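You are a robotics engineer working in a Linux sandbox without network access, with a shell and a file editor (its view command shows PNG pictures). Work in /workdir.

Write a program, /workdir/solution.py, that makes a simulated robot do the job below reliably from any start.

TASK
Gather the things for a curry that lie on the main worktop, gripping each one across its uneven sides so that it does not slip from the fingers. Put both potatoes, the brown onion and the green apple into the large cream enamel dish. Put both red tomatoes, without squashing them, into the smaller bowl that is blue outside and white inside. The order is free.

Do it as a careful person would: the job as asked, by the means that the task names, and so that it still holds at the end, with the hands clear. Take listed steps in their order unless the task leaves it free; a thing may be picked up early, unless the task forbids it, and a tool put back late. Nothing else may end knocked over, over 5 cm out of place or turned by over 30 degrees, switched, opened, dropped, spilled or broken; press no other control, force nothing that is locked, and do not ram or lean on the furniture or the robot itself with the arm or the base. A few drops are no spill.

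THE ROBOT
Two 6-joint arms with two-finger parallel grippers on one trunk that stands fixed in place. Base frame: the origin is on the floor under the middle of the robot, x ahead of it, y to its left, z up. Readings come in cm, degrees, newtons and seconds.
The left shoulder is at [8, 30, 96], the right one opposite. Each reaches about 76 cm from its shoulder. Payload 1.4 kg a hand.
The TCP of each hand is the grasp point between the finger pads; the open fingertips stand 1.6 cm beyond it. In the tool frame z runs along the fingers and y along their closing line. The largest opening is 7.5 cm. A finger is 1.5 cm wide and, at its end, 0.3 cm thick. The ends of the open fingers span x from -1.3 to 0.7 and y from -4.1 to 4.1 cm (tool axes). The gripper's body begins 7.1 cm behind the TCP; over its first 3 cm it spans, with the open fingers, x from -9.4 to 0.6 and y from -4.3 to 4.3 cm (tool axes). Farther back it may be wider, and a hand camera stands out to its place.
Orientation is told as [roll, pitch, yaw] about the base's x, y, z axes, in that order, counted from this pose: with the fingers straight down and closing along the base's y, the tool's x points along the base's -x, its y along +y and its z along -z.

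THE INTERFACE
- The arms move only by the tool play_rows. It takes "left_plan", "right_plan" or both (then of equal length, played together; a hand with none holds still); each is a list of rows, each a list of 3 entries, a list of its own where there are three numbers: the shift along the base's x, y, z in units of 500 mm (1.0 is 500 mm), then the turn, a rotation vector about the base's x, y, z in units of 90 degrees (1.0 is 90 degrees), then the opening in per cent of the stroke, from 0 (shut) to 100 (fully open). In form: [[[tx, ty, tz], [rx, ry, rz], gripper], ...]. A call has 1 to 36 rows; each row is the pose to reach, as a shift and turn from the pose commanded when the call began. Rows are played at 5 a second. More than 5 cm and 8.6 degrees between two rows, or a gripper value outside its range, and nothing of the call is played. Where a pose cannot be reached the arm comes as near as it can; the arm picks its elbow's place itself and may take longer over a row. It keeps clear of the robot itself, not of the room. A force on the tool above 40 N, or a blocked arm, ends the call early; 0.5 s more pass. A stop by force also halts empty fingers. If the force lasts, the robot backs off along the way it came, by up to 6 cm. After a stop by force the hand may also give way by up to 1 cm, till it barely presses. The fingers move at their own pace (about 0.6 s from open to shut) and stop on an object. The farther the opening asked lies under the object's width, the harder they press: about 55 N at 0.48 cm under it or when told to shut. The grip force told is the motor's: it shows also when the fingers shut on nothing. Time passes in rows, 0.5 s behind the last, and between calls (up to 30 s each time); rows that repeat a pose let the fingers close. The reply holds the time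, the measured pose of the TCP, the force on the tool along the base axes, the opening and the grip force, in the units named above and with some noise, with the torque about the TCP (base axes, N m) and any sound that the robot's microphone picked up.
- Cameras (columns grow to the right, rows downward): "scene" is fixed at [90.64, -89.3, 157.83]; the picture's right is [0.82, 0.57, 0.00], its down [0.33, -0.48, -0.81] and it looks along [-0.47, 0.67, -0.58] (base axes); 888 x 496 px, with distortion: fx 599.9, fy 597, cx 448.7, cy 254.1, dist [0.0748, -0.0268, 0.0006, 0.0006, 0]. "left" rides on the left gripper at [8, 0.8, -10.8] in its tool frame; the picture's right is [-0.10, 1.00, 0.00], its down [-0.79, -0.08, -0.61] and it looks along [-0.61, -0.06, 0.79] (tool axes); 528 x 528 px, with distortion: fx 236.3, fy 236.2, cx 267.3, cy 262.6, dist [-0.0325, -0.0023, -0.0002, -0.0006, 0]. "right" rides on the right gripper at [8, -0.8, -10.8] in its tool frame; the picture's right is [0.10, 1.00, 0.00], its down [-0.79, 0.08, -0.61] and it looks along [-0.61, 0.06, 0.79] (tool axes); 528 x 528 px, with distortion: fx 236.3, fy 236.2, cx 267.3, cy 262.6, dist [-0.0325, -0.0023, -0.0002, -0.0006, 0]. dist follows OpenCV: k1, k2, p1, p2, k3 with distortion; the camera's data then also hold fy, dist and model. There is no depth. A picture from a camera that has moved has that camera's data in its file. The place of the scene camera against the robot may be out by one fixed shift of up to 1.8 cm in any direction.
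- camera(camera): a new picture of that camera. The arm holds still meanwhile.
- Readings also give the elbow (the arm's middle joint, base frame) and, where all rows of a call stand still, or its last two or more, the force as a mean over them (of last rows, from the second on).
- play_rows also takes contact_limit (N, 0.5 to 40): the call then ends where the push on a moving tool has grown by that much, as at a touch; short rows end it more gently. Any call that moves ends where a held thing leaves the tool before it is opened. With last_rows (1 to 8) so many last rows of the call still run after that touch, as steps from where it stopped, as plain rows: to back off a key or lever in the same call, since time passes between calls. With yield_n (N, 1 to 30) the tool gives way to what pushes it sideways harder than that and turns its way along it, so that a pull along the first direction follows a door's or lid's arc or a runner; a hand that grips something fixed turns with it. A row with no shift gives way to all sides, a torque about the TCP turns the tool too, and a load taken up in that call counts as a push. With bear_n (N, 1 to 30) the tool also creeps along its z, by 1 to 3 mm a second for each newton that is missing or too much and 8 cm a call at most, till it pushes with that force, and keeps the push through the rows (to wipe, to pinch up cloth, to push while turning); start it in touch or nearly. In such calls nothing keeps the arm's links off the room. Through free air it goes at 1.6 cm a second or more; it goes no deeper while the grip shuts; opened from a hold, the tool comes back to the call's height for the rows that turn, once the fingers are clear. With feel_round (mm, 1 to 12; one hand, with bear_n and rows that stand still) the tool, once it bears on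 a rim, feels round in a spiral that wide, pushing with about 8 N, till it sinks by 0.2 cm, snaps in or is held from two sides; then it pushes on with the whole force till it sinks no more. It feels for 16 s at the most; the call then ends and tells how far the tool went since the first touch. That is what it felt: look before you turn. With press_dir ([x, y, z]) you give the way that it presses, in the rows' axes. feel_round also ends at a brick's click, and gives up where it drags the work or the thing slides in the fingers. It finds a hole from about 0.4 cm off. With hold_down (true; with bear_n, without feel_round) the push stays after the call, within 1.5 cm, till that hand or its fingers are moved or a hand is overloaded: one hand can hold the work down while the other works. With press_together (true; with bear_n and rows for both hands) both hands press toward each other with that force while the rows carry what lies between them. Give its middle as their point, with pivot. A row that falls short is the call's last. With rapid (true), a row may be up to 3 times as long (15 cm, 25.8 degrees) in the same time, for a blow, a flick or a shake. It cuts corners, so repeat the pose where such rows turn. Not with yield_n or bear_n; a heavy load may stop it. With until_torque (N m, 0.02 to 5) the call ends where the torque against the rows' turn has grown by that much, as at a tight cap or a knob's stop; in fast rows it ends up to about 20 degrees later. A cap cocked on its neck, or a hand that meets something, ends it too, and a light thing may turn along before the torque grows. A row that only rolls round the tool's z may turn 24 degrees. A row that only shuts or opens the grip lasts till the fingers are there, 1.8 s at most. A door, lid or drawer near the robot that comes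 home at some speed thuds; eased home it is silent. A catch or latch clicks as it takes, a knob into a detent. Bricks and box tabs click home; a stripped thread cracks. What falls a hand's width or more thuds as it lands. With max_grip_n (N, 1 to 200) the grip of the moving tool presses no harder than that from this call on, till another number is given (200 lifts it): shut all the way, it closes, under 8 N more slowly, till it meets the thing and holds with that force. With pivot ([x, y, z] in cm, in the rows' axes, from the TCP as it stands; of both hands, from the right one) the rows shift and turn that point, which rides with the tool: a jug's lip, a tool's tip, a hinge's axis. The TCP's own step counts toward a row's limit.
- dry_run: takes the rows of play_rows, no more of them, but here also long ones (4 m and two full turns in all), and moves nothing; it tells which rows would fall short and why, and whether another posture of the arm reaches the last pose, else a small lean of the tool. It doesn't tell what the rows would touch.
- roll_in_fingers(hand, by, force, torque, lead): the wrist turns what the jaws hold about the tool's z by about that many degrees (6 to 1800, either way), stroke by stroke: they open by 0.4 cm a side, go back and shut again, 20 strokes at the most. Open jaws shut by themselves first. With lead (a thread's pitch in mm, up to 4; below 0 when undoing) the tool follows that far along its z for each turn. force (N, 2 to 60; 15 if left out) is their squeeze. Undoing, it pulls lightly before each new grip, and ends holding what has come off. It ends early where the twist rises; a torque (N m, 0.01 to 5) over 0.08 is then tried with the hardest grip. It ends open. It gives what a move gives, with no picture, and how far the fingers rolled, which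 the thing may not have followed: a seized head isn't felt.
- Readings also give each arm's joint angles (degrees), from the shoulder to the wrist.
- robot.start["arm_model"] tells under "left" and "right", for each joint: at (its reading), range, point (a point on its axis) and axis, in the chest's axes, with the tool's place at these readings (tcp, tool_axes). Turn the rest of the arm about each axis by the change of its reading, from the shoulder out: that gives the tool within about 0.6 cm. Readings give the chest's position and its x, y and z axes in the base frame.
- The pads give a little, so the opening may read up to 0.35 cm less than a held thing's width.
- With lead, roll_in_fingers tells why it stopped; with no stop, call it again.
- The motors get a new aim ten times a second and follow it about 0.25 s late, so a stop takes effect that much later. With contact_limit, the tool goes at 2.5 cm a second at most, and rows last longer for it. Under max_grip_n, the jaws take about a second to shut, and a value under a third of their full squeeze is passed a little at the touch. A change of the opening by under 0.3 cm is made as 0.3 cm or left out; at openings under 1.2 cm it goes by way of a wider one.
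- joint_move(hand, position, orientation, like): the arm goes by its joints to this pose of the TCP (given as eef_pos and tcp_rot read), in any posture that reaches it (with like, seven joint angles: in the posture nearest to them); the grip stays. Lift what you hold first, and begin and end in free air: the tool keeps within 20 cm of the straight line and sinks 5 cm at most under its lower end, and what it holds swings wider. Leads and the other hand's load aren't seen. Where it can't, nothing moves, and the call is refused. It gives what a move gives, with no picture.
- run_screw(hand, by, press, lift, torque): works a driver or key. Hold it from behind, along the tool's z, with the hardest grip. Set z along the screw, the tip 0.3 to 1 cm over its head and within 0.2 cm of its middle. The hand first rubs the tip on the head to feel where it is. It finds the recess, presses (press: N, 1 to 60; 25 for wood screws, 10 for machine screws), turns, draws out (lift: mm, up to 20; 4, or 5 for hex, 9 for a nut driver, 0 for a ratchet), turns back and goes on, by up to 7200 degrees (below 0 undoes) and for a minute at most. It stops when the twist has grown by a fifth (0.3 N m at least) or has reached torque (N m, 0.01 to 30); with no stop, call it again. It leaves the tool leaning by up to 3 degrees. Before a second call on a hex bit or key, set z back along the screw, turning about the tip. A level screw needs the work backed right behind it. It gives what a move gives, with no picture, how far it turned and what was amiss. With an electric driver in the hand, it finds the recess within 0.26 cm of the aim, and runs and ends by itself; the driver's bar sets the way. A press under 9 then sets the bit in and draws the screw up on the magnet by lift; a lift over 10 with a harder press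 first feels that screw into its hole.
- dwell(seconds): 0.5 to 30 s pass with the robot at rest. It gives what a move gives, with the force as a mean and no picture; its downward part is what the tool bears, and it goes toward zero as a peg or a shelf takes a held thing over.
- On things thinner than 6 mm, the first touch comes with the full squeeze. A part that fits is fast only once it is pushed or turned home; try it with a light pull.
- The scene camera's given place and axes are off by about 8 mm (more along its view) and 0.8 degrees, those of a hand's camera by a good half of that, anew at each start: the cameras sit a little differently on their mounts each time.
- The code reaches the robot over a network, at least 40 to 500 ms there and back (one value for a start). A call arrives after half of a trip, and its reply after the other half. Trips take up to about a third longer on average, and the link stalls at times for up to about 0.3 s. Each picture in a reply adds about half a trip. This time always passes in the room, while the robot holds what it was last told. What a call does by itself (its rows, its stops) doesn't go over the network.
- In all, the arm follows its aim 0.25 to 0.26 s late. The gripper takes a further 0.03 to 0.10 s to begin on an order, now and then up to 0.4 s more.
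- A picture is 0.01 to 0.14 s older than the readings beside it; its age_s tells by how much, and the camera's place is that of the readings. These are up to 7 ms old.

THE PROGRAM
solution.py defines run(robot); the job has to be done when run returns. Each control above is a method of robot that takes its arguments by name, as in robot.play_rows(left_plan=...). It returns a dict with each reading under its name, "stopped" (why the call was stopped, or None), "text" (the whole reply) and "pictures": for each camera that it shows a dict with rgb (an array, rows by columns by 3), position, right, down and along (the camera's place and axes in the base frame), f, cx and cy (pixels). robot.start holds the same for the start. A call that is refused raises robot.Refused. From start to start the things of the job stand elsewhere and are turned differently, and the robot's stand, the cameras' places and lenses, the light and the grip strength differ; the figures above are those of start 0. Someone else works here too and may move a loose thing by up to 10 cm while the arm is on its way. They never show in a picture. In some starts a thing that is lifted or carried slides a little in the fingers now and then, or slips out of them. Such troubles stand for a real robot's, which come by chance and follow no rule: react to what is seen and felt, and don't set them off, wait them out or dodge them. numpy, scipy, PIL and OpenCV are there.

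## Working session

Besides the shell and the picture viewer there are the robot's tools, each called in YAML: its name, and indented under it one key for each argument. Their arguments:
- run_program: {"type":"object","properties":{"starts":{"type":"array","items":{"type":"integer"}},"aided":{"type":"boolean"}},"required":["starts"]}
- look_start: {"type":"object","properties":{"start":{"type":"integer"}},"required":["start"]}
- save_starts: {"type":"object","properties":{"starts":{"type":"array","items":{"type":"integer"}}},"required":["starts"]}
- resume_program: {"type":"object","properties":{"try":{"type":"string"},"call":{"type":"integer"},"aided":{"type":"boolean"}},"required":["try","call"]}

Start 0 reads:
time: 0.0
left_eef_pos: [39.7, 29.8, 88.51]
left_tcp_rot: [-0.2, -0.1, -0.6]
left_contact_force: [-0.2, -1.1, -0.3]
left_torque: [-0.02, -0.01, -0.01]
left_width: 7.49
left_grip_force: 0.1
left_joint angles: [0.3, 26.6, 0.0, 93.3, 59.9, 89.8, -0.3]
left_elbow: [19.8, 29.91, 119.6]
right_eef_pos: [26.43, -58.8, 88.61]
right_tcp_rot: [-0.8, 0.0, -0.2]
right_contact_force: [-0.1, 0.6, -0.8]
right_torque: [0.01, 0.0, -0.01]
right_width: 7.49
right_grip_force: 0.1
right_joint angles: [-49.0, 26.0, 0.0, 94.1, 59.3, 90.5, -48.8]
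right_elbow: [14.89, -40.21, 119.72]
chest position: [-0.02, -0.01, 96.0]
chest axes: [[1.0, 0.0, 0.0], [0.0, 1.0, 0.0], [0.0, 0.0, 1.0]]
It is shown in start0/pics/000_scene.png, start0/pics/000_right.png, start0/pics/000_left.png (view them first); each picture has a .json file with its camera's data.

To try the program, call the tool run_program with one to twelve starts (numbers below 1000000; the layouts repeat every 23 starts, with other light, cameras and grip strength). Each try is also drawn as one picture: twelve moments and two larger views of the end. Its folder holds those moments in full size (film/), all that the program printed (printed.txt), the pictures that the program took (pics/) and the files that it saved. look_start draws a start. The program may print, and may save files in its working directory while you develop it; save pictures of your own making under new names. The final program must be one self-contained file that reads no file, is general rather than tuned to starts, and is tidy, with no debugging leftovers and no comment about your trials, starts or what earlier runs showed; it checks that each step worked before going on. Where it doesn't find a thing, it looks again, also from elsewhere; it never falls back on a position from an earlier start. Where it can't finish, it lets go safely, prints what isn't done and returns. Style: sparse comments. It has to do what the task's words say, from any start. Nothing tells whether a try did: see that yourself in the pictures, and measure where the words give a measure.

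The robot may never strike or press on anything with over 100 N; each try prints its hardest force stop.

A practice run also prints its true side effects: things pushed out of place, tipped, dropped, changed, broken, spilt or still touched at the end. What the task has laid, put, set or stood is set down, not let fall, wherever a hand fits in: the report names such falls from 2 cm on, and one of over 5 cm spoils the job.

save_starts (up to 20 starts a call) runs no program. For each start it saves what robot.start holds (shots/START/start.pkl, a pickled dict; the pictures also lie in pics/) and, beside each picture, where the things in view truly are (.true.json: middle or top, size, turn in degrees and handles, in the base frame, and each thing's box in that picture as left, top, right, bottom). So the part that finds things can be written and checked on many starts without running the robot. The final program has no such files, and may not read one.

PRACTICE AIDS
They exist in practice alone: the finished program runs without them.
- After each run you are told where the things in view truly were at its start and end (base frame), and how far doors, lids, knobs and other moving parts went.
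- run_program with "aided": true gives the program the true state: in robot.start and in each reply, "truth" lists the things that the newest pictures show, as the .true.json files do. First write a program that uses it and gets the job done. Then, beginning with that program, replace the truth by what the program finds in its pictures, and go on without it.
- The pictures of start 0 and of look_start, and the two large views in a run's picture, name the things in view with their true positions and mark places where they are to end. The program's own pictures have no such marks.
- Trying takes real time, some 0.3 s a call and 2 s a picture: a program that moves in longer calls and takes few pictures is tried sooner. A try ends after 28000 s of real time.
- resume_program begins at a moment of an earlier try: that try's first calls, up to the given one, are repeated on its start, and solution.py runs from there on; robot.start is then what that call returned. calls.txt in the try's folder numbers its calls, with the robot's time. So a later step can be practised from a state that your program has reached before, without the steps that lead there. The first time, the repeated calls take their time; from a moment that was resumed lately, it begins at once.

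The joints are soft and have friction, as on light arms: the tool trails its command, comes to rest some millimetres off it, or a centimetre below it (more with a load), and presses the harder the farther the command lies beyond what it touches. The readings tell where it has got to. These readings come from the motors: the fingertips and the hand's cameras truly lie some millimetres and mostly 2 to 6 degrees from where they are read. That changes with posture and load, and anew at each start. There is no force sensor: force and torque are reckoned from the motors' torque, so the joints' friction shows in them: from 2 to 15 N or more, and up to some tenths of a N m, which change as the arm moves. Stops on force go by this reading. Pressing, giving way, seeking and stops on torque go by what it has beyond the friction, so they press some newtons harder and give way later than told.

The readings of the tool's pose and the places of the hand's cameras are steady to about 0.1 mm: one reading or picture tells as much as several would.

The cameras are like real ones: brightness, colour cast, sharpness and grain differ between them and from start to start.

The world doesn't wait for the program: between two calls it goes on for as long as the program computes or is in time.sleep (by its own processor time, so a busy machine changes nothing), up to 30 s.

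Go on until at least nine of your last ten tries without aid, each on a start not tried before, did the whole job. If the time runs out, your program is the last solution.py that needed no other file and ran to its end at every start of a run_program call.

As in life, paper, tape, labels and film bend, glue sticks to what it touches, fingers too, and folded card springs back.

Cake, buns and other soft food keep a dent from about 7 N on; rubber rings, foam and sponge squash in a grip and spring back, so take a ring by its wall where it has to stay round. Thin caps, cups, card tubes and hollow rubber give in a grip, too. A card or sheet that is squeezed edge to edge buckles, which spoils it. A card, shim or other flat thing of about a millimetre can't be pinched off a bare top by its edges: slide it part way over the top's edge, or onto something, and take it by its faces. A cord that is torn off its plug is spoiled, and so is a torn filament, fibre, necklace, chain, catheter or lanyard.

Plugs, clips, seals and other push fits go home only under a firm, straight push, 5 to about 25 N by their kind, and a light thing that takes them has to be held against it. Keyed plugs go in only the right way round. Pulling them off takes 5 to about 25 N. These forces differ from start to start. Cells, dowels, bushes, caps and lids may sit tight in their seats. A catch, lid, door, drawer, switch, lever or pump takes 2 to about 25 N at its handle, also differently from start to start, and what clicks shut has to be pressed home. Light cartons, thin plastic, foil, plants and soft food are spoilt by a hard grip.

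```bash
cd /workdir; ls -laR . | head -60; cat start0/pics/*.json; nproc; free -g; python3 -c "import cv2, scipy, numpy; print(cv2.__version__, scipy.__version__, numpy.__version__)"; pip list 2>/dev/null
```

```text
.:
total 16
drwxr-xr-x  4 agent agent 4096 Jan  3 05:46 .
drwxr-xr-x 22 root  root  4096 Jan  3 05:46 ..
drwxr-xr-x  2 agent agent 4096 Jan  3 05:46 pics
drwxr-xr-x  3 agent agent 4096 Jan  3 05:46 start0

./pics:
total 8
drwxr-xr-x 2 agent agent 4096 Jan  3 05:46 .
drwxr-xr-x 4 agent agent 4096 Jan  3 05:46 ..

./start0:
total 12
drwxr-xr-x 3 agent agent 4096 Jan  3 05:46 .
drwxr-xr-x 4 agent agent 4096 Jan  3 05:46 ..
drwxr-xr-x 2 agent agent 4096 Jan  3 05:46 pics

./start0/pics:
total 1344
drwxr-xr-x 2 agent agent   4096 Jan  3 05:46 .
drwxr-xr-x 3 agent agent   4096 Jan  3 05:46 ..
-rw-r--r-- 1 agent agent    277 Jan  1  1970 000_left.json
-rw-r--r-- 1 agent agent 330706 Jan  1  1970 000_left.png
-rw-r--r-- 1 agent agent    278 Jan  1  1970 000_right.json
-rw-r--r-- 1 agent agent 374196 Jan  1  1970 000_right.png
-rw-r--r-- 1 agent agent    273 Jan  1  1970 000_scene.json
-rw-r--r-- 1 agent agent 644189 Jan  1  1970 000_scene.png
{"position": [31.65, 30.76, 99.18], "right": [0.1078, 0.9942, -0.004], "down": [0.7851, -0.0828, 0.6138], "along": [0.6099, -0.0693, -0.7895], "f": 236.3, "cx": 267.3, "cy": 262.6, "fy": 236.2, "dist": [-0.0325, -0.0023, -0.0002, -0.0006, 0], "model": "radial", "age_s": 0.094}{"position": [18.49, -59.36, 99.51], "right": [-0.0939, 0.9955, -0.0138], "down": [0.7872, 0.0828, 0.6112], "along": [0.6096, 0.0465, -0.7913], "f": 236.3, "cx": 267.3, "cy": 262.6, "fy": 236.2, "dist": [-0.0325, -0.0023, -0.0002, -0.0006, 0], "model": "radial", "age_s": 0.117}{"position": [90.64, -89.3, 157.83], "right": [0.8208, 0.5712, 0.0], "down": [0.3314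, -0.4761, -0.8146], "along": [-0.4653, 0.6686, -0.5801], "f": 599.9, "cx": 448.7, "cy": 254.1, "fy": 597.0, "dist": [0.0748, -0.0268, 0.0006, 0.0006, 0], "model": "radial", "age_s": 0.095}2
               total        used        free      shared  buff/cache   available
Mem:               3           0           3           0           0           3
Swap:              0           0           0
4.12.0 1.16.1 2.3.5
```

View /workdir/start0/pics/000_scene.png

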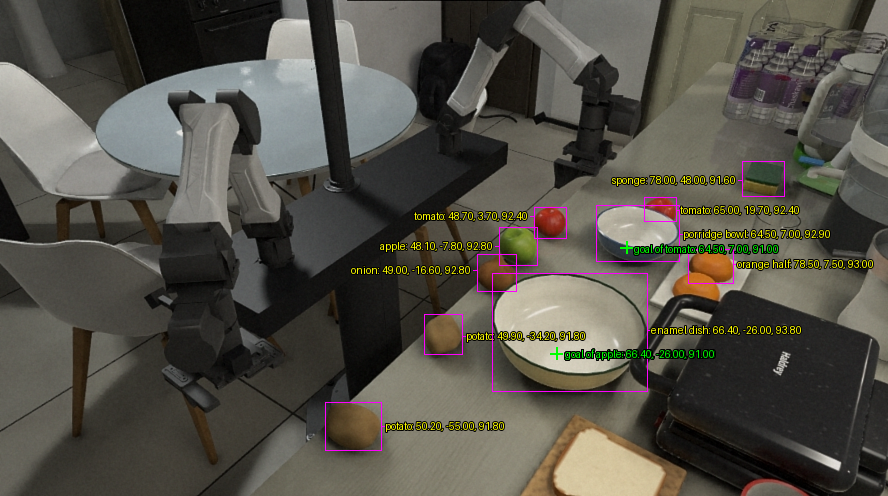

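View /workdir/start0/pics/000_right.png

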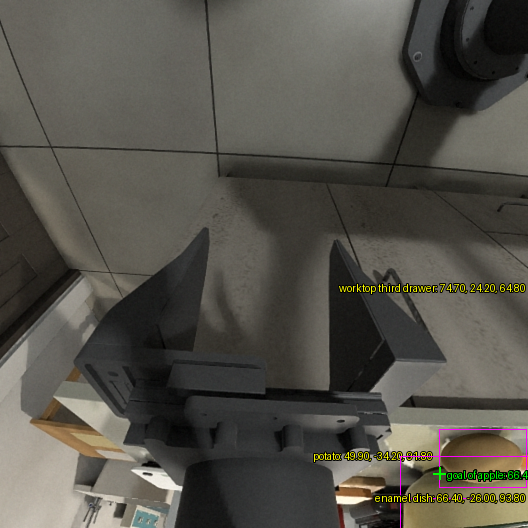

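View /workdir/start0/pics/000_left.png

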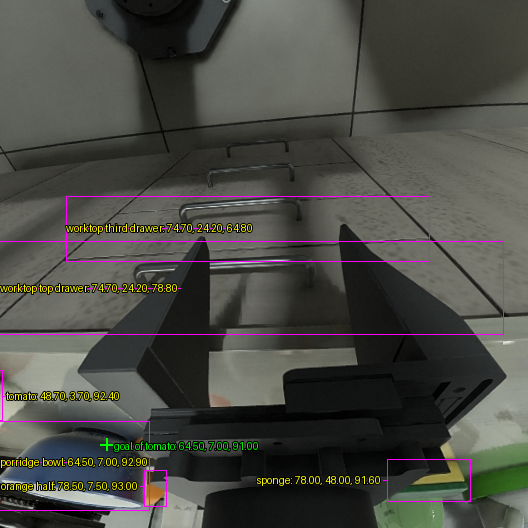

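save_starts:
  starts: [0,1,2,3,4,5,6,7,8,9,10,11,12,13,14,15,16,17,18,19]

```text
shots/0: start.pkl, pics/000_scene.true.json, pics/000_right.true.json, pics/000_left.true.json
shots/1: start.pkl, pics/000_scene.true.json, pics/000_right.true.json, pics/000_left.true.json
shots/2: start.pkl, pics/000_scene.true.json, pics/000_right.true.json, pics/000_left.true.json
shots/3: start.pkl, pics/000_scene.true.json, pics/000_right.true.json, pics/000_left.true.json
shots/4: start.pkl, pics/000_scene.true.json, pics/000_right.true.json, pics/000_left.true.json
shots/5: start.pkl, pics/000_scene.true.json, pics/000_right.true.json, pics/000_left.true.json
shots/6: start.pkl, pics/000_scene.true.json, pics/000_right.true.json, pics/000_left.true.json
shots/7: start.pkl, pics/000_scene.true.json, pics/000_right.true.json, pics/000_left.true.json
shots/8: start.pkl, pics/000_scene.true.json, pics/000_right.true.json, pics/000_left.true.json
shots/9: start.pkl, pics/000_scene.true.json, pics/000_right.true.json, pics/000_left.true.json
start 10: the simulator could not run this start; take another
shots/11: start.pkl, pics/000_scene.true.json, pics/000_right.true.json, pics/000_left.true.json
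shots/12: start.pkl, pics/000_scene.true.json, pics/000_right.true.json, pics/000_left.true.json
shots/13: start.pkl, pics/000_scene.true.json, pics/000_right.true.json, pics/000_left.true.json
shots/14: start.pkl, pics/000_scene.true.json, pics/000_right.true.json, pics/000_left.true.json
shots/15: start.pkl, pics/000_scene.true.json, pics/000_right.true.json, pics/000_left.true.json
shots/16: start.pkl, pics/000_scene.true.json, pics/000_right.true.json, pics/000_left.true.json
shots/17: start.pkl, pics/000_scene.true.json, pics/000_right.true.json, pics/000_left.true.json
shots/18: start.pkl, pics/000_scene.true.json, pics/000_right.true.json, pics/000_left.true.json
shots/19: start.pkl, pics/000_scene.true.json, pics/000_right.true.json, pics/000_left.true.json
```

```bash
cd /workdir; ls shots/0 shots/0/pics; cat shots/0/pics/000_scene.true.json; echo; python3 -c "
import pickle
s=pickle.load(open('shots/0/start.pkl','rb'))
for k,v in s.items():
    if k=='pictures':
        for c,p in v.items(): print(c,{a:(b if a!='rgb' else b.shape) for a,b in p.items()})
    else: print(k,':',v)
"; python3 -c "import sklearn" ; python3 -c "import torch"; python3 -c "import matplotlib"; python3 --version; which gcc g++ cc
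```

```text
shots/0:
pics
start.pkl

shots/0/pics:
000_left.json
000_left.png
000_left.true.json
000_right.json
000_right.png
000_right.true.json
000_scene.json
000_scene.png
000_scene.true.json
{"time_s": 0.0, "things": [{"name": "potato", "centre": [49.9, -34.2, 91.8], "size": [8.2, 6.0, 5.0], "yaw": -64.0, "tilt": 25, "foot_top_z": [87.6, 96.1], "box": [424, 314, 462, 354]}, {"name": "enamel dish", "centre": [66.4, -26.0, 93.8], "size": [22.0, 21.4, 7.6], "yaw": 90.0, "tilt": 0, "foot_top_z": [90.0, 97.6], "box": [492, 273, 647, 391]}, {"name": "onion", "centre": [49.0, -16.6, 92.8], "size": [6.8, 6.8, 6.6], "yaw": -9.0, "tilt": 22, "foot_top_z": [88.1, 97.6], "box": [477, 254, 516, 291]}, {"name": "potato", "centre": [50.2, -55.0, 91.8], "size": [8.2, 6.0, 5.0], "yaw": -7.0, "tilt": 25, "foot_top_z": [87.6, 96.1], "box": [325, 402, 381, 450]}, {"name": "apple", "centre": [48.1, -7.8, 92.8], "size": [7.0, 7.0, 6.6], "yaw": 90.0, "tilt": 18, "foot_top_z": [88.2, 97.4], "box": [499, 227, 537, 265]}, {"name": "tomato", "centre": [48.7, 3.7, 92.4], "corners": [[46.0, 2.3, 92.6], [50.2, 1.0, 92.0], [51.4, 5.1, 92.1], [47.1, 6.4, 92.7]], "top_z": 94.9, "box": [534, 207, 566, 238]}, {"name": "porridge bowl", "centre": [64.5, 7.0, 92.9], "size": [14.8, 14.4, 5.7], "yaw": 90.0, "tilt": 0, "foot_top_z": [90.0, 95.7], "box": [596, 205, 679, 261]}, {"name": "tomato", "centre": [65.0, 19.7, 92.4], "corners": [[62.6, 21.7, 92.3], [63.1, 17.2, 92.1], [67.1, 17.4, 92.7], [67.0, 21.9, 92.2]], "top_z": 94.9, "box": [644, 197, 676, 221]}, {"name": "worktop top drawer", "centre": [74.7, 24.2, 78.8], "handles": [[45.8, 24.2, 81.0]], "moves": "slides", "axis": [-1.0, 0.0, 0.0], "now": 0.0, "shut_open": [0.0, 54.0]}, {"name": "sponge", "centre": [78.0, 48.0, 91.6], "corners": [[74.6, 52.2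, 90.3], [75.4, 43.3, 90.3], [81.4, 43.8, 91.7], [80.6, 52.7, 92.9]], "top_z": 93.2, "box": [742, 161, 784, 196]}, {"name": "worktop third drawer", "centre": [74.7, 24.2, 64.8], "handles": [[45.8, 24.2, 67.0]], "moves": "slides", "axis": [-1.0, 0.0, 0.0], "now": 0.0, "shut_open": [0.0, 54.0]}, {"name": "orange half", "centre": [78.5, 7.5, 93.0], "size": [7.4, 7.4, 3.6], "yaw": 90.0, "tilt": 0, "foot_top_z": [91.2, 94.8], "box": [688, 249, 733, 283]}]}
stopped : None
text : time: 0.0
left_eef_pos: [39.7, 29.8, 88.51]
left_tcp_rot: [-0.2, -0.1, -0.6]
left_contact_force: [-0.2, -1.1, -0.3]
left_torque: [-0.02, -0.01, -0.01]
left_width: 7.49
left_grip_force: 0.1
left_joint angles: [0.3, 26.6, 0.0, 93.3, 59.9, 89.8, -0.3]
left_elbow: [19.8, 29.91, 119.6]
right_eef_pos: [26.43, -58.8, 88.61]
right_tcp_rot: [-0.8, 0.0, -0.2]
right_contact_force: [-0.1, 0.6, -0.8]
right_torque: [0.01, 0.0, -0.01]
right_width: 7.49
right_grip_force: 0.1
right_joint angles: [-49.0, 26.0, 0.0, 94.1, 59.3, 90.5, -48.8]
right_elbow: [14.89, -40.21, 119.72]
chest position: [-0.02, -0.01, 96.0]
chest axes: [[1.0, 0.0, 0.0], [0.0, 1.0, 0.0], [0.0, 0.0, 1.0]]
time : 0.0
left_eef_pos : [39.7, 29.8, 88.51]
left_tcp_rot : [-0.2, -0.1, -0.6]
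left_contact_force : [-0.2, -1.1, -0.3]
left_torque : [-0.02, -0.01, -0.01]
left_width : 7.49
left_grip_force : 0.1
left_joint angles : [0.3, 26.6, 0.0, 93.3, 59.9, 89.8, -0.3]
left_elbow : [19.8, 29.91, 119.6]
right_eef_pos : [26.43, -58.8, 88.61]
right_tcp_rot : [-0.8, 0.0, -0.2]
right_contact_force : [-0.1, 0.6, -0.8]
right_torque : [0.01, 0.0, -0.01]
right_width : 7.49
right_grip_force : 0.1
right_joint angles : [-49.0, 26.0, 0.0, 94.1, 59.3, 90.5, -48.8]
right_elbow : [14.89, -40.21, 119.72]
chest position : [-0.02, -0.01, 96.0]
chest axes : [[1.0, 0.0, 0.0], [0.0, 1.0, 0.0], [0.0, 0.0, 1.0]]
scene {'position': array([ 90.64, -89.3 , 157.83]), 'right': array([0.8208, 0.5712, 0.    ]), 'down': array([ 0.3314, -0.4761, -0.8146]), 'along': array([-0.4653,  0.6686, -0.5801]), 'f': 599.9, 'cx': 448.7, 'cy': 254.1, 'fy': 597.0, 'dist': array([ 0.0748, -0.0268,  0.0006,  0.0006,  0.    ]), 'model': 'radial', 'age_s': 0.095, 'rgb': (496, 888, 3)}
right {'position': array([ 18.49, -59.36,  99.51]), 'right': array([-0.0939,  0.9955, -0.0138]), 'down': array([0.7872, 0.0828, 0.6112]), 'along': array([ 0.6096,  0.0465, -0.7913]), 'f': 236.3, 'cx': 267.3, 'cy': 262.6, 'fy': 236.2, 'dist': array([-0.0325, -0.0023, -0.0002, -0.0006,  0.    ]), 'model': 'radial', 'age_s': 0.117, 'rgb': (528, 528, 3)}
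left {'position': array([31.65, 30.76, 99.18]), 'right': array([ 0.1078,  0.9942, -0.004 ]), 'down': array([ 0.7851, -0.0828,  0.6138]), 'along': array([ 0.6099, -0.0693, -0.7895]), 'f': 236.3, 'cx': 267.3, 'cy': 262.6, 'fy': 236.2, 'dist': array([-0.0325, -0.0023, -0.0002, -0.0006,  0.    ]), 'model': 'radial', 'age_s': 0.094, 'rgb': (528, 528, 3)}
arm_model : {'left': {'at': [0.29, 26.63, 0.0, 93.34, 59.92, 89.79, -0.3], 'range': [[-148.0, 173.0], [-88.0, 118.0], [0.0, 0.0], [2.0, 175.0], [-88.0, 88.0], [2.0, 178.0], [-118.0, 118.0]], 'point': [[6.0, 30.0, -4.09], [8.0, 29.99, 0.0], [8.0, 29.99, 0.0], [19.83, 29.93, 23.6], [44.05, 29.8, 16.56], [48.02, 29.78, 9.17], [44.07, 29.79, 5.63]], 'axis': [[0.0, 0.0, -1.0], [0.0051, 1.0, 0.0], [0.0, 0.0, 0.0], [0.0051, 1.0, 0.0], [0.0051, 1.0, 0.0], [1.0, -0.0051, 0.0019], [-0.0019, 0.0037, 1.0]], 'slides': [False, False, False, False, False, False, False], 'tcp': [39.7, 29.79, -7.48], 'tool_axes': [[-0.9999, 0.0104, -0.0019], [0.0104, 0.9999, -0.0037], [0.0019, -0.0037, -1.0]]}, 'right': {'at': [-49.0, 26.02, 0.0, 94.08, 59.31, 90.5, -48.79], 'range': [[-148.0, 173.0], [-88.0, 118.0], [0.0, 0.0], [2.0, 175.0], [-88.0, 88.0], [2.0, 178.0], [-118.0, 118.0]], 'point': [[6.0, -30.0, -4.09], [7.31, -31.51, 0.0], [7.31, -31.51, 0.0], [14.91, -40.25, 23.72], [30.79, -58.52, 16.63], [33.43, -61.56, 9.27], [30.84, -58.62, 5.7]], 'axis': [[0.0, 0.0, 1.0], [0.7547, 0.656, 0.0], [0.0, 0.0, 0.0], [0.7547, 0.656, 0.0], [0.7547, 0.656, 0.0], [-0.656, 0.7547, -0.0104], [0.0002, -0.0136, -0.9999]], 'slides': [False, False, False, False, False, False, False], 'tcp': [26.44, -58.79, -7.4], 'tool_axes': [[-1.0, 0.0038, -0.0003], [0.0038, 0.9999, -0.0136], [0.0002, -0.0136, -0.9999]]}}
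Python 3.13.15Traceback (most recent call last):
  File "<string>", line 1, in <module>
    import sklearn
ModuleNotFoundError: No module named 'sklearn'
Traceback (most recent call last):
  File "<string>", line 1, in <module>
    import torch
ModuleNotFoundError: No module named 'torch'
Traceback (most recent call last):
  File "<string>", line 1, in <module>
    import matplotlib
ModuleNotFoundError: No module named 'matplotlib'
which: no gcc in (/usr/local/sbin:/usr/local/bin:/usr/sbin:/usr/bin:/sbin:/bin)
which: no g++ in (/usr/local/sbin:/usr/local/bin:/usr/sbin:/usr/bin:/sbin:/bin)
which: no cc in (/usr/local/sbin:/usr/local/bin:/usr/sbin:/usr/bin:/sbin:/bin)
```

save_starts:
  starts: [20,21,22,23,24,25,26,27,28,29,30,31,32,33,34,35,36,37,38,39]

```text
shots/20: start.pkl, pics/000_scene.true.json, pics/000_right.true.json, pics/000_left.true.json
shots/21: start.pkl, pics/000_scene.true.json, pics/000_right.true.json, pics/000_left.true.json
shots/22: start.pkl, pics/000_scene.true.json, pics/000_right.true.json, pics/000_left.true.json
shots/23: start.pkl, pics/000_scene.true.json, pics/000_right.true.json, pics/000_left.true.json
shots/24: start.pkl, pics/000_scene.true.json, pics/000_right.true.json, pics/000_left.true.json
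shots/25: start.pkl, pics/000_scene.true.json, pics/000_right.true.json, pics/000_left.true.json
shots/26: start.pkl, pics/000_scene.true.json, pics/000_right.true.json, pics/000_left.true.json
shots/27: start.pkl, pics/000_scene.true.json, pics/000_right.true.json, pics/000_left.true.json
shots/28: start.pkl, pics/000_scene.true.json, pics/000_right.true.json, pics/000_left.true.json
shots/29: start.pkl, pics/000_scene.true.json, pics/000_right.true.json, pics/000_left.true.json
shots/30: start.pkl, pics/000_scene.true.json, pics/000_right.true.json, pics/000_left.true.json
shots/31: start.pkl, pics/000_scene.true.json, pics/000_right.true.json, pics/000_left.true.json
shots/32: start.pkl, pics/000_scene.true.json, pics/000_right.true.json, pics/000_left.true.json
start 33: the simulator could not run this start; take another
shots/34: start.pkl, pics/000_scene.true.json, pics/000_right.true.json, pics/000_left.true.json
shots/35: start.pkl, pics/000_scene.true.json, pics/000_right.true.json, pics/000_left.true.json
shots/36: start.pkl, pics/000_scene.true.json, pics/000_right.true.json, pics/000_left.true.json
shots/37: start.pkl, pics/000_scene.true.json, pics/000_right.true.json, pics/000_left.true.json
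shots/38: start.pkl, pics/000_scene.true.json, pics/000_right.true.json, pics/000_left.true.json
shots/39: start.pkl, pics/000_scene.true.json, pics/000_right.true.json, pics/000_left.true.json
```

```bash
cd /workdir; mkdir -p dev; cat > dev/mont.py <<'E'
import sys,cv2,numpy as np
def mont(ims,cols,scale=1.0,labels=None):
    ims=[cv2.resize(i,None,fx=scale,fy=scale,interpolation=cv2.INTER_AREA if scale<1 else cv2.INTER_CUBIC) for i in ims]
    h=max(i.shape[0] for i in ims);w=max(i.shape[1] for i in ims)
    rows=(len(ims)+cols-1)//cols
    o=np.zeros((rows*h,cols*w,3),np.uint8)
    for k,i in enumerate(ims):
        i=np.ascontiguousarray(i)
        if labels: cv2.putText(i,str(labels[k]),(4,14),0,0.5,(0,255,255),1)
        o[k//cols*h:k//cols*h+i.shape[0],k%cols*w:k%cols*w+i.shape[1]]=i
    return o
if __name__=='__main__':
    out,cols,scale=sys.argv[1],int(sys.argv[2]),float(sys.argv[3])
    fs=sys.argv[4:]
    cv2.imwrite(out,mont([cv2.imread(f) for f in fs],cols,scale,[f.replace('pics/','')[-28:] for f in fs]))
E
python3 dev/mont.py pics/m1.png 3 0.7 $(for i in 0 1 2 3 4 5 6 7 8 9 11 12; do echo shots/$i/pics/000_scene.png; done)
python3 dev/mont.py pics/m2.png 3 0.7 $(for i in 13 14 15 16 17 18 19 20 21 22 23 24; do echo shots/$i/pics/000_scene.png; done)
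python3 - <<'E'
import json,pickle
for i in range(27):
    if i==10: continue
    t=json.load(open(f'shots/{i}/pics/000_scene.true.json'))
    s=pickle.load(open(f'shots/{i}/start.pkl','rb'))
    print(i,s['left_eef_pos'],s['right_eef_pos'],s['chest position'],s['pictures']['scene']['position'],s['pictures']['scene']['f'])
    print('    ',' '.join(f"{x['name'][:4]}({x['centre'][0]:.0f},{x['centre'][1]:.0f})" for x in sorted(t['things'],key=lambda x:x['name']) if 'drawer' not in x['name']))
E
```

```text
0 [39.7, 29.8, 88.51] [26.43, -58.8, 88.61] [-0.02, -0.01, 96.0] [ 90.64 -89.3  157.83] 599.9
     appl(48,-8) enam(66,-26) onio(49,-17) oran(78,8) porr(64,7) pota(50,-34) pota(50,-55) spon(78,48) toma(49,4) toma(65,20)
1 [39.76, 30.1, 88.64] [29.4, -56.7, 88.71] [0.01, -0.0, 96.01] [ 55.52 -90.73 162.76] 451.4
     appl(50,4) enam(66,-21) onio(50,-19) oran(78,12) plas(78,8) plat(50,-56) porr(63,11) pota(49,-37) pota(49,-54) spon(78,53) toma(49,17) toma(66,33)
2 [30.61, 30.25, 88.47] [31.46, -54.79, 88.03] [-0.0, 0.0, 96.02] [ 54.83  74.61 167.16] 471.8
     appl(61,-2) enam(66,-21) onio(52,-8) plat(50,-56) porr(63,13) pota(50,-31) pota(60,-45) toma(50,22) toma(52,40)
3 [39.85, 30.05, 88.52] [30.49, -30.16, 88.4] [-0.01, 0.01, 96.0] [ 68.07  61.54 165.36] 474.6
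     appl(49,2) enam(66,-16) onio(49,-12) oran(78,18) oran(78,9) plas(78,13) porr(64,17) pota(50,-28) pota(64,-46) toma(52,21) toma(59,32)
4 [30.24, 30.22, 89.0] [29.78, -55.87, 88.56] [-0.01, 0.0, 96.01] [ 13.03 -51.14 189.36] 561.6
     appl(62,-5) enam(66,-21) onio(51,-20) plat(50,-56) porr(64,12) pota(50,-31) pota(54,-43) toma(50,17) toma(51,33)
5 [39.4, 30.27, 88.67] [39.31, -30.06, 88.43] [0.01, -0.03, 96.0] [ 80.41  41.33 182.91] 487.5
     appl(60,-2) brea(80,-44) enam(66,-21) onio(51,-12) oran(78,12) plat(50,-15) porr(64,12) pota(51,-27) pota(63,-42) sand(83,-26) slic(81,-38) spon(78,53) toma(53,25) toma(61,36)
6 [30.79, 29.97, 88.58] [30.01, -56.16, 88.75] [0.01, -0.01, 96.0] [ -5.2  -55.04 174.32] 490.4
     appl(50,2) enam(66,-21) onio(51,-16) plat(50,-56) porr(63,19) pota(50,-31) pota(57,-51) toma(50,15) toma(50,32)
7 [39.72, 29.95, 88.55] [29.56, -56.26, 88.6] [-0.0, 0.0, 95.99] [ 51.18  50.77 182.05] 453.9
     appl(62,-2) enam(66,-21) onio(52,-14) oran(78,12) plas(78,8) plat(50,-56) porr(63,14) pota(51,-29) pota(60,-47) spon(78,53) toma(50,9) toma(54,29)
8 [39.94, 29.77, 88.63] [30.58, -29.95, 88.45] [-0.01, -0.0, 96.01] [ 86.46 -80.36 162.04] 502.7
     appl(52,4) enam(66,-21) onio(50,-25) oran(78,12) plas(78,8) porr(64,12) pota(54,-39) pota(53,-52) spon(78,53) toma(51,22) toma(57,36)
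9 [39.76, 30.04, 88.55] [39.6, -30.31, 88.42] [-0.01, -0.0, 96.02] [100.39 -55.75 154.03] 522.0
     appl(61,8) brea(80,-34) enam(66,-11) onio(50,5) oran(78,22) oran(78,14) plas(78,18) porr(64,22) pota(51,-14) pota(66,-32) slic(81,-28) slic(81,-41) toma(50,19) toma(59,36)
11 [30.79, 30.19, 88.51] [26.64, -58.57, 88.62] [0.01, -0.01, 96.0] [ 13.35 -85.18 164.38] 416.8
     appl(49,-9) enam(61,-26) onio(44,-22) plat(45,-60) porr(60,7) pota(44,-38) pota(50,-49) toma(44,6) toma(55,28)
12 [39.88, 30.08, 88.52] [39.77, -29.78, 88.41] [-0.0, 0.01, 96.01] [ 83.7   34.32 186.24] 453.5
     appl(65,-8) enam(71,-26) onio(52,-15) plat(55,-20) porr(70,7) pota(55,-28) pota(58,-57) toma(57,9) toma(66,32)
13 [39.75, 29.69, 88.54] [27.07, -58.32, 88.69] [-0.01, 0.01, 96.0] [  76.92 -127.74  171.51] 672.4
     appl(59,-7) enam(66,-26) onio(51,-22) oran(78,8) porr(62,13) pota(50,-35) pota(57,-61) spon(78,48) toma(50,4) toma(62,29)
14 [39.78, 30.07, 88.57] [30.05, -56.17, 88.7] [0.0, -0.01, 95.98] [ 60.14 -91.22 159.61] 511.7
     appl(60,-1) enam(66,-21) onio(50,-10) oran(78,12) plas(78,8) plat(50,-56) porr(63,13) pota(49,-33) pota(62,-45) spon(78,53) toma(50,2) toma(56,39)
15 [39.82, 29.99, 88.69] [29.38, -56.64, 88.79] [0.0, 0.0, 95.99] [ 92.67 -65.84 177.37] 470.1
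     appl(58,-3) enam(66,-21) onio(50,-16) oran(78,12) plas(78,8) plat(50,-56) porr(64,12) pota(50,-31) pota(57,-54) spon(78,53) toma(52,8) toma(62,39)
16 [39.75, 29.7, 88.53] [39.71, -29.86, 88.44] [0.01, -0.01, 95.99] [ 50.4   65.44 166.13] 421.7
     appl(61,2) enam(71,-16) onio(54,-14) porr(70,17) pota(55,-26) pota(61,-47) toma(58,14) toma(65,37)
17 [30.55, 29.78, 88.48] [26.12, -58.96, 88.63] [-0.01, -0.0, 96.01] [ 32.77  59.68 169.45] 503.7
     appl(59,-6) enam(61,-26) onio(44,-26) plat(45,-60) porr(60,7) pota(45,-45) pota(59,-50) toma(47,5) toma(53,24)
18 [39.87, 30.3, 88.56] [28.02, -58.07, 88.6] [0.01, 0.0, 96.0] [ 85.7  -80.25 170.38] 540.7
     appl(52,-9) enam(66,-26) onio(52,-19) porr(64,7) pota(52,-30) pota(59,-45) spon(78,48) toma(51,8) toma(56,23)
19 [39.64, 29.91, 88.44] [30.3, -29.94, 88.42] [-0.01, 0.02, 96.01] [ 36.53 -82.14 153.29] 484.2
     appl(58,3) enam(66,-16) onio(50,-14) oran(78,18) oran(78,9) plas(78,13) porr(64,17) pota(50,-26) pota(52,-44) toma(52,15) toma(57,42)
20 [39.65, 29.93, 88.69] [39.94, -29.97, 88.62] [-0.0, -0.0, 96.0] [115.39 -75.38 184.96] 672.4
     appl(48,4) brea(80,-40) enam(66,-16) onio(51,-7) oran(78,18) oran(78,9) plas(78,13) porr(64,17) pota(49,-20) pota(55,-40) slic(81,-33) slic(81,-46) toma(51,21) toma(56,41)
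21 [39.76, 30.15, 88.51] [39.73, -29.75, 88.43] [0.01, -0.02, 96.01] [ 83.81 -71.88 165.56] 446.1
     appl(59,-4) enam(71,-21) onio(56,-14) plat(55,-15) porr(70,12) pota(55,-27) pota(68,-45) toma(58,14) toma(70,33)
22 [39.81, 30.25, 88.64] [39.85, -29.95, 88.55] [0.02, -0.01, 95.99] [ 85.2  -68.97 172.35] 500.6
     appl(56,2) enam(71,-21) onio(54,-14) plat(55,-15) porr(70,12) pota(53,-25) pota(56,-49) toma(54,14) toma(58,31)
23 [39.7, 29.75, 88.52] [26.45, -58.79, 88.62] [-0.0, 0.02, 96.0] [ 36.81  63.76 165.06] 565.2
     appl(48,-8) enam(66,-26) onio(49,-17) oran(78,8) porr(64,7) pota(50,-34) pota(50,-55) spon(78,48) toma(49,4) toma(65,20)
24 [39.73, 29.91, 88.59] [29.35, -56.77, 88.73] [0.01, 0.01, 95.97] [ 11.27 -75.15 168.93] 403.7
     appl(50,4) enam(66,-21) onio(50,-19) oran(78,12) plas(78,8) plat(50,-56) porr(63,11) pota(49,-37) pota(49,-54) spon(78,53) toma(49,17) toma(66,33)
25 [30.58, 30.08, 88.53] [31.67, -55.07, 89.02] [-0.0, -0.0, 96.0] [ 54.71 -88.05 163.7 ] 493.0
     appl(61,-2) enam(66,-21) onio(52,-8) plat(50,-56) porr(63,13) pota(50,-31) pota(60,-45) toma(50,22) toma(52,40)
26 [39.8, 30.06, 88.48] [30.54, -30.05, 88.45] [-0.01, -0.02, 96.0] [  0.84 -54.13 169.63] 539.8
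     appl(49,2) enam(66,-16) onio(49,-12) oran(78,18) oran(78,9) plas(78,13) porr(64,17) pota(50,-28) pota(64,-46) toma(52,21) toma(59,32)
```

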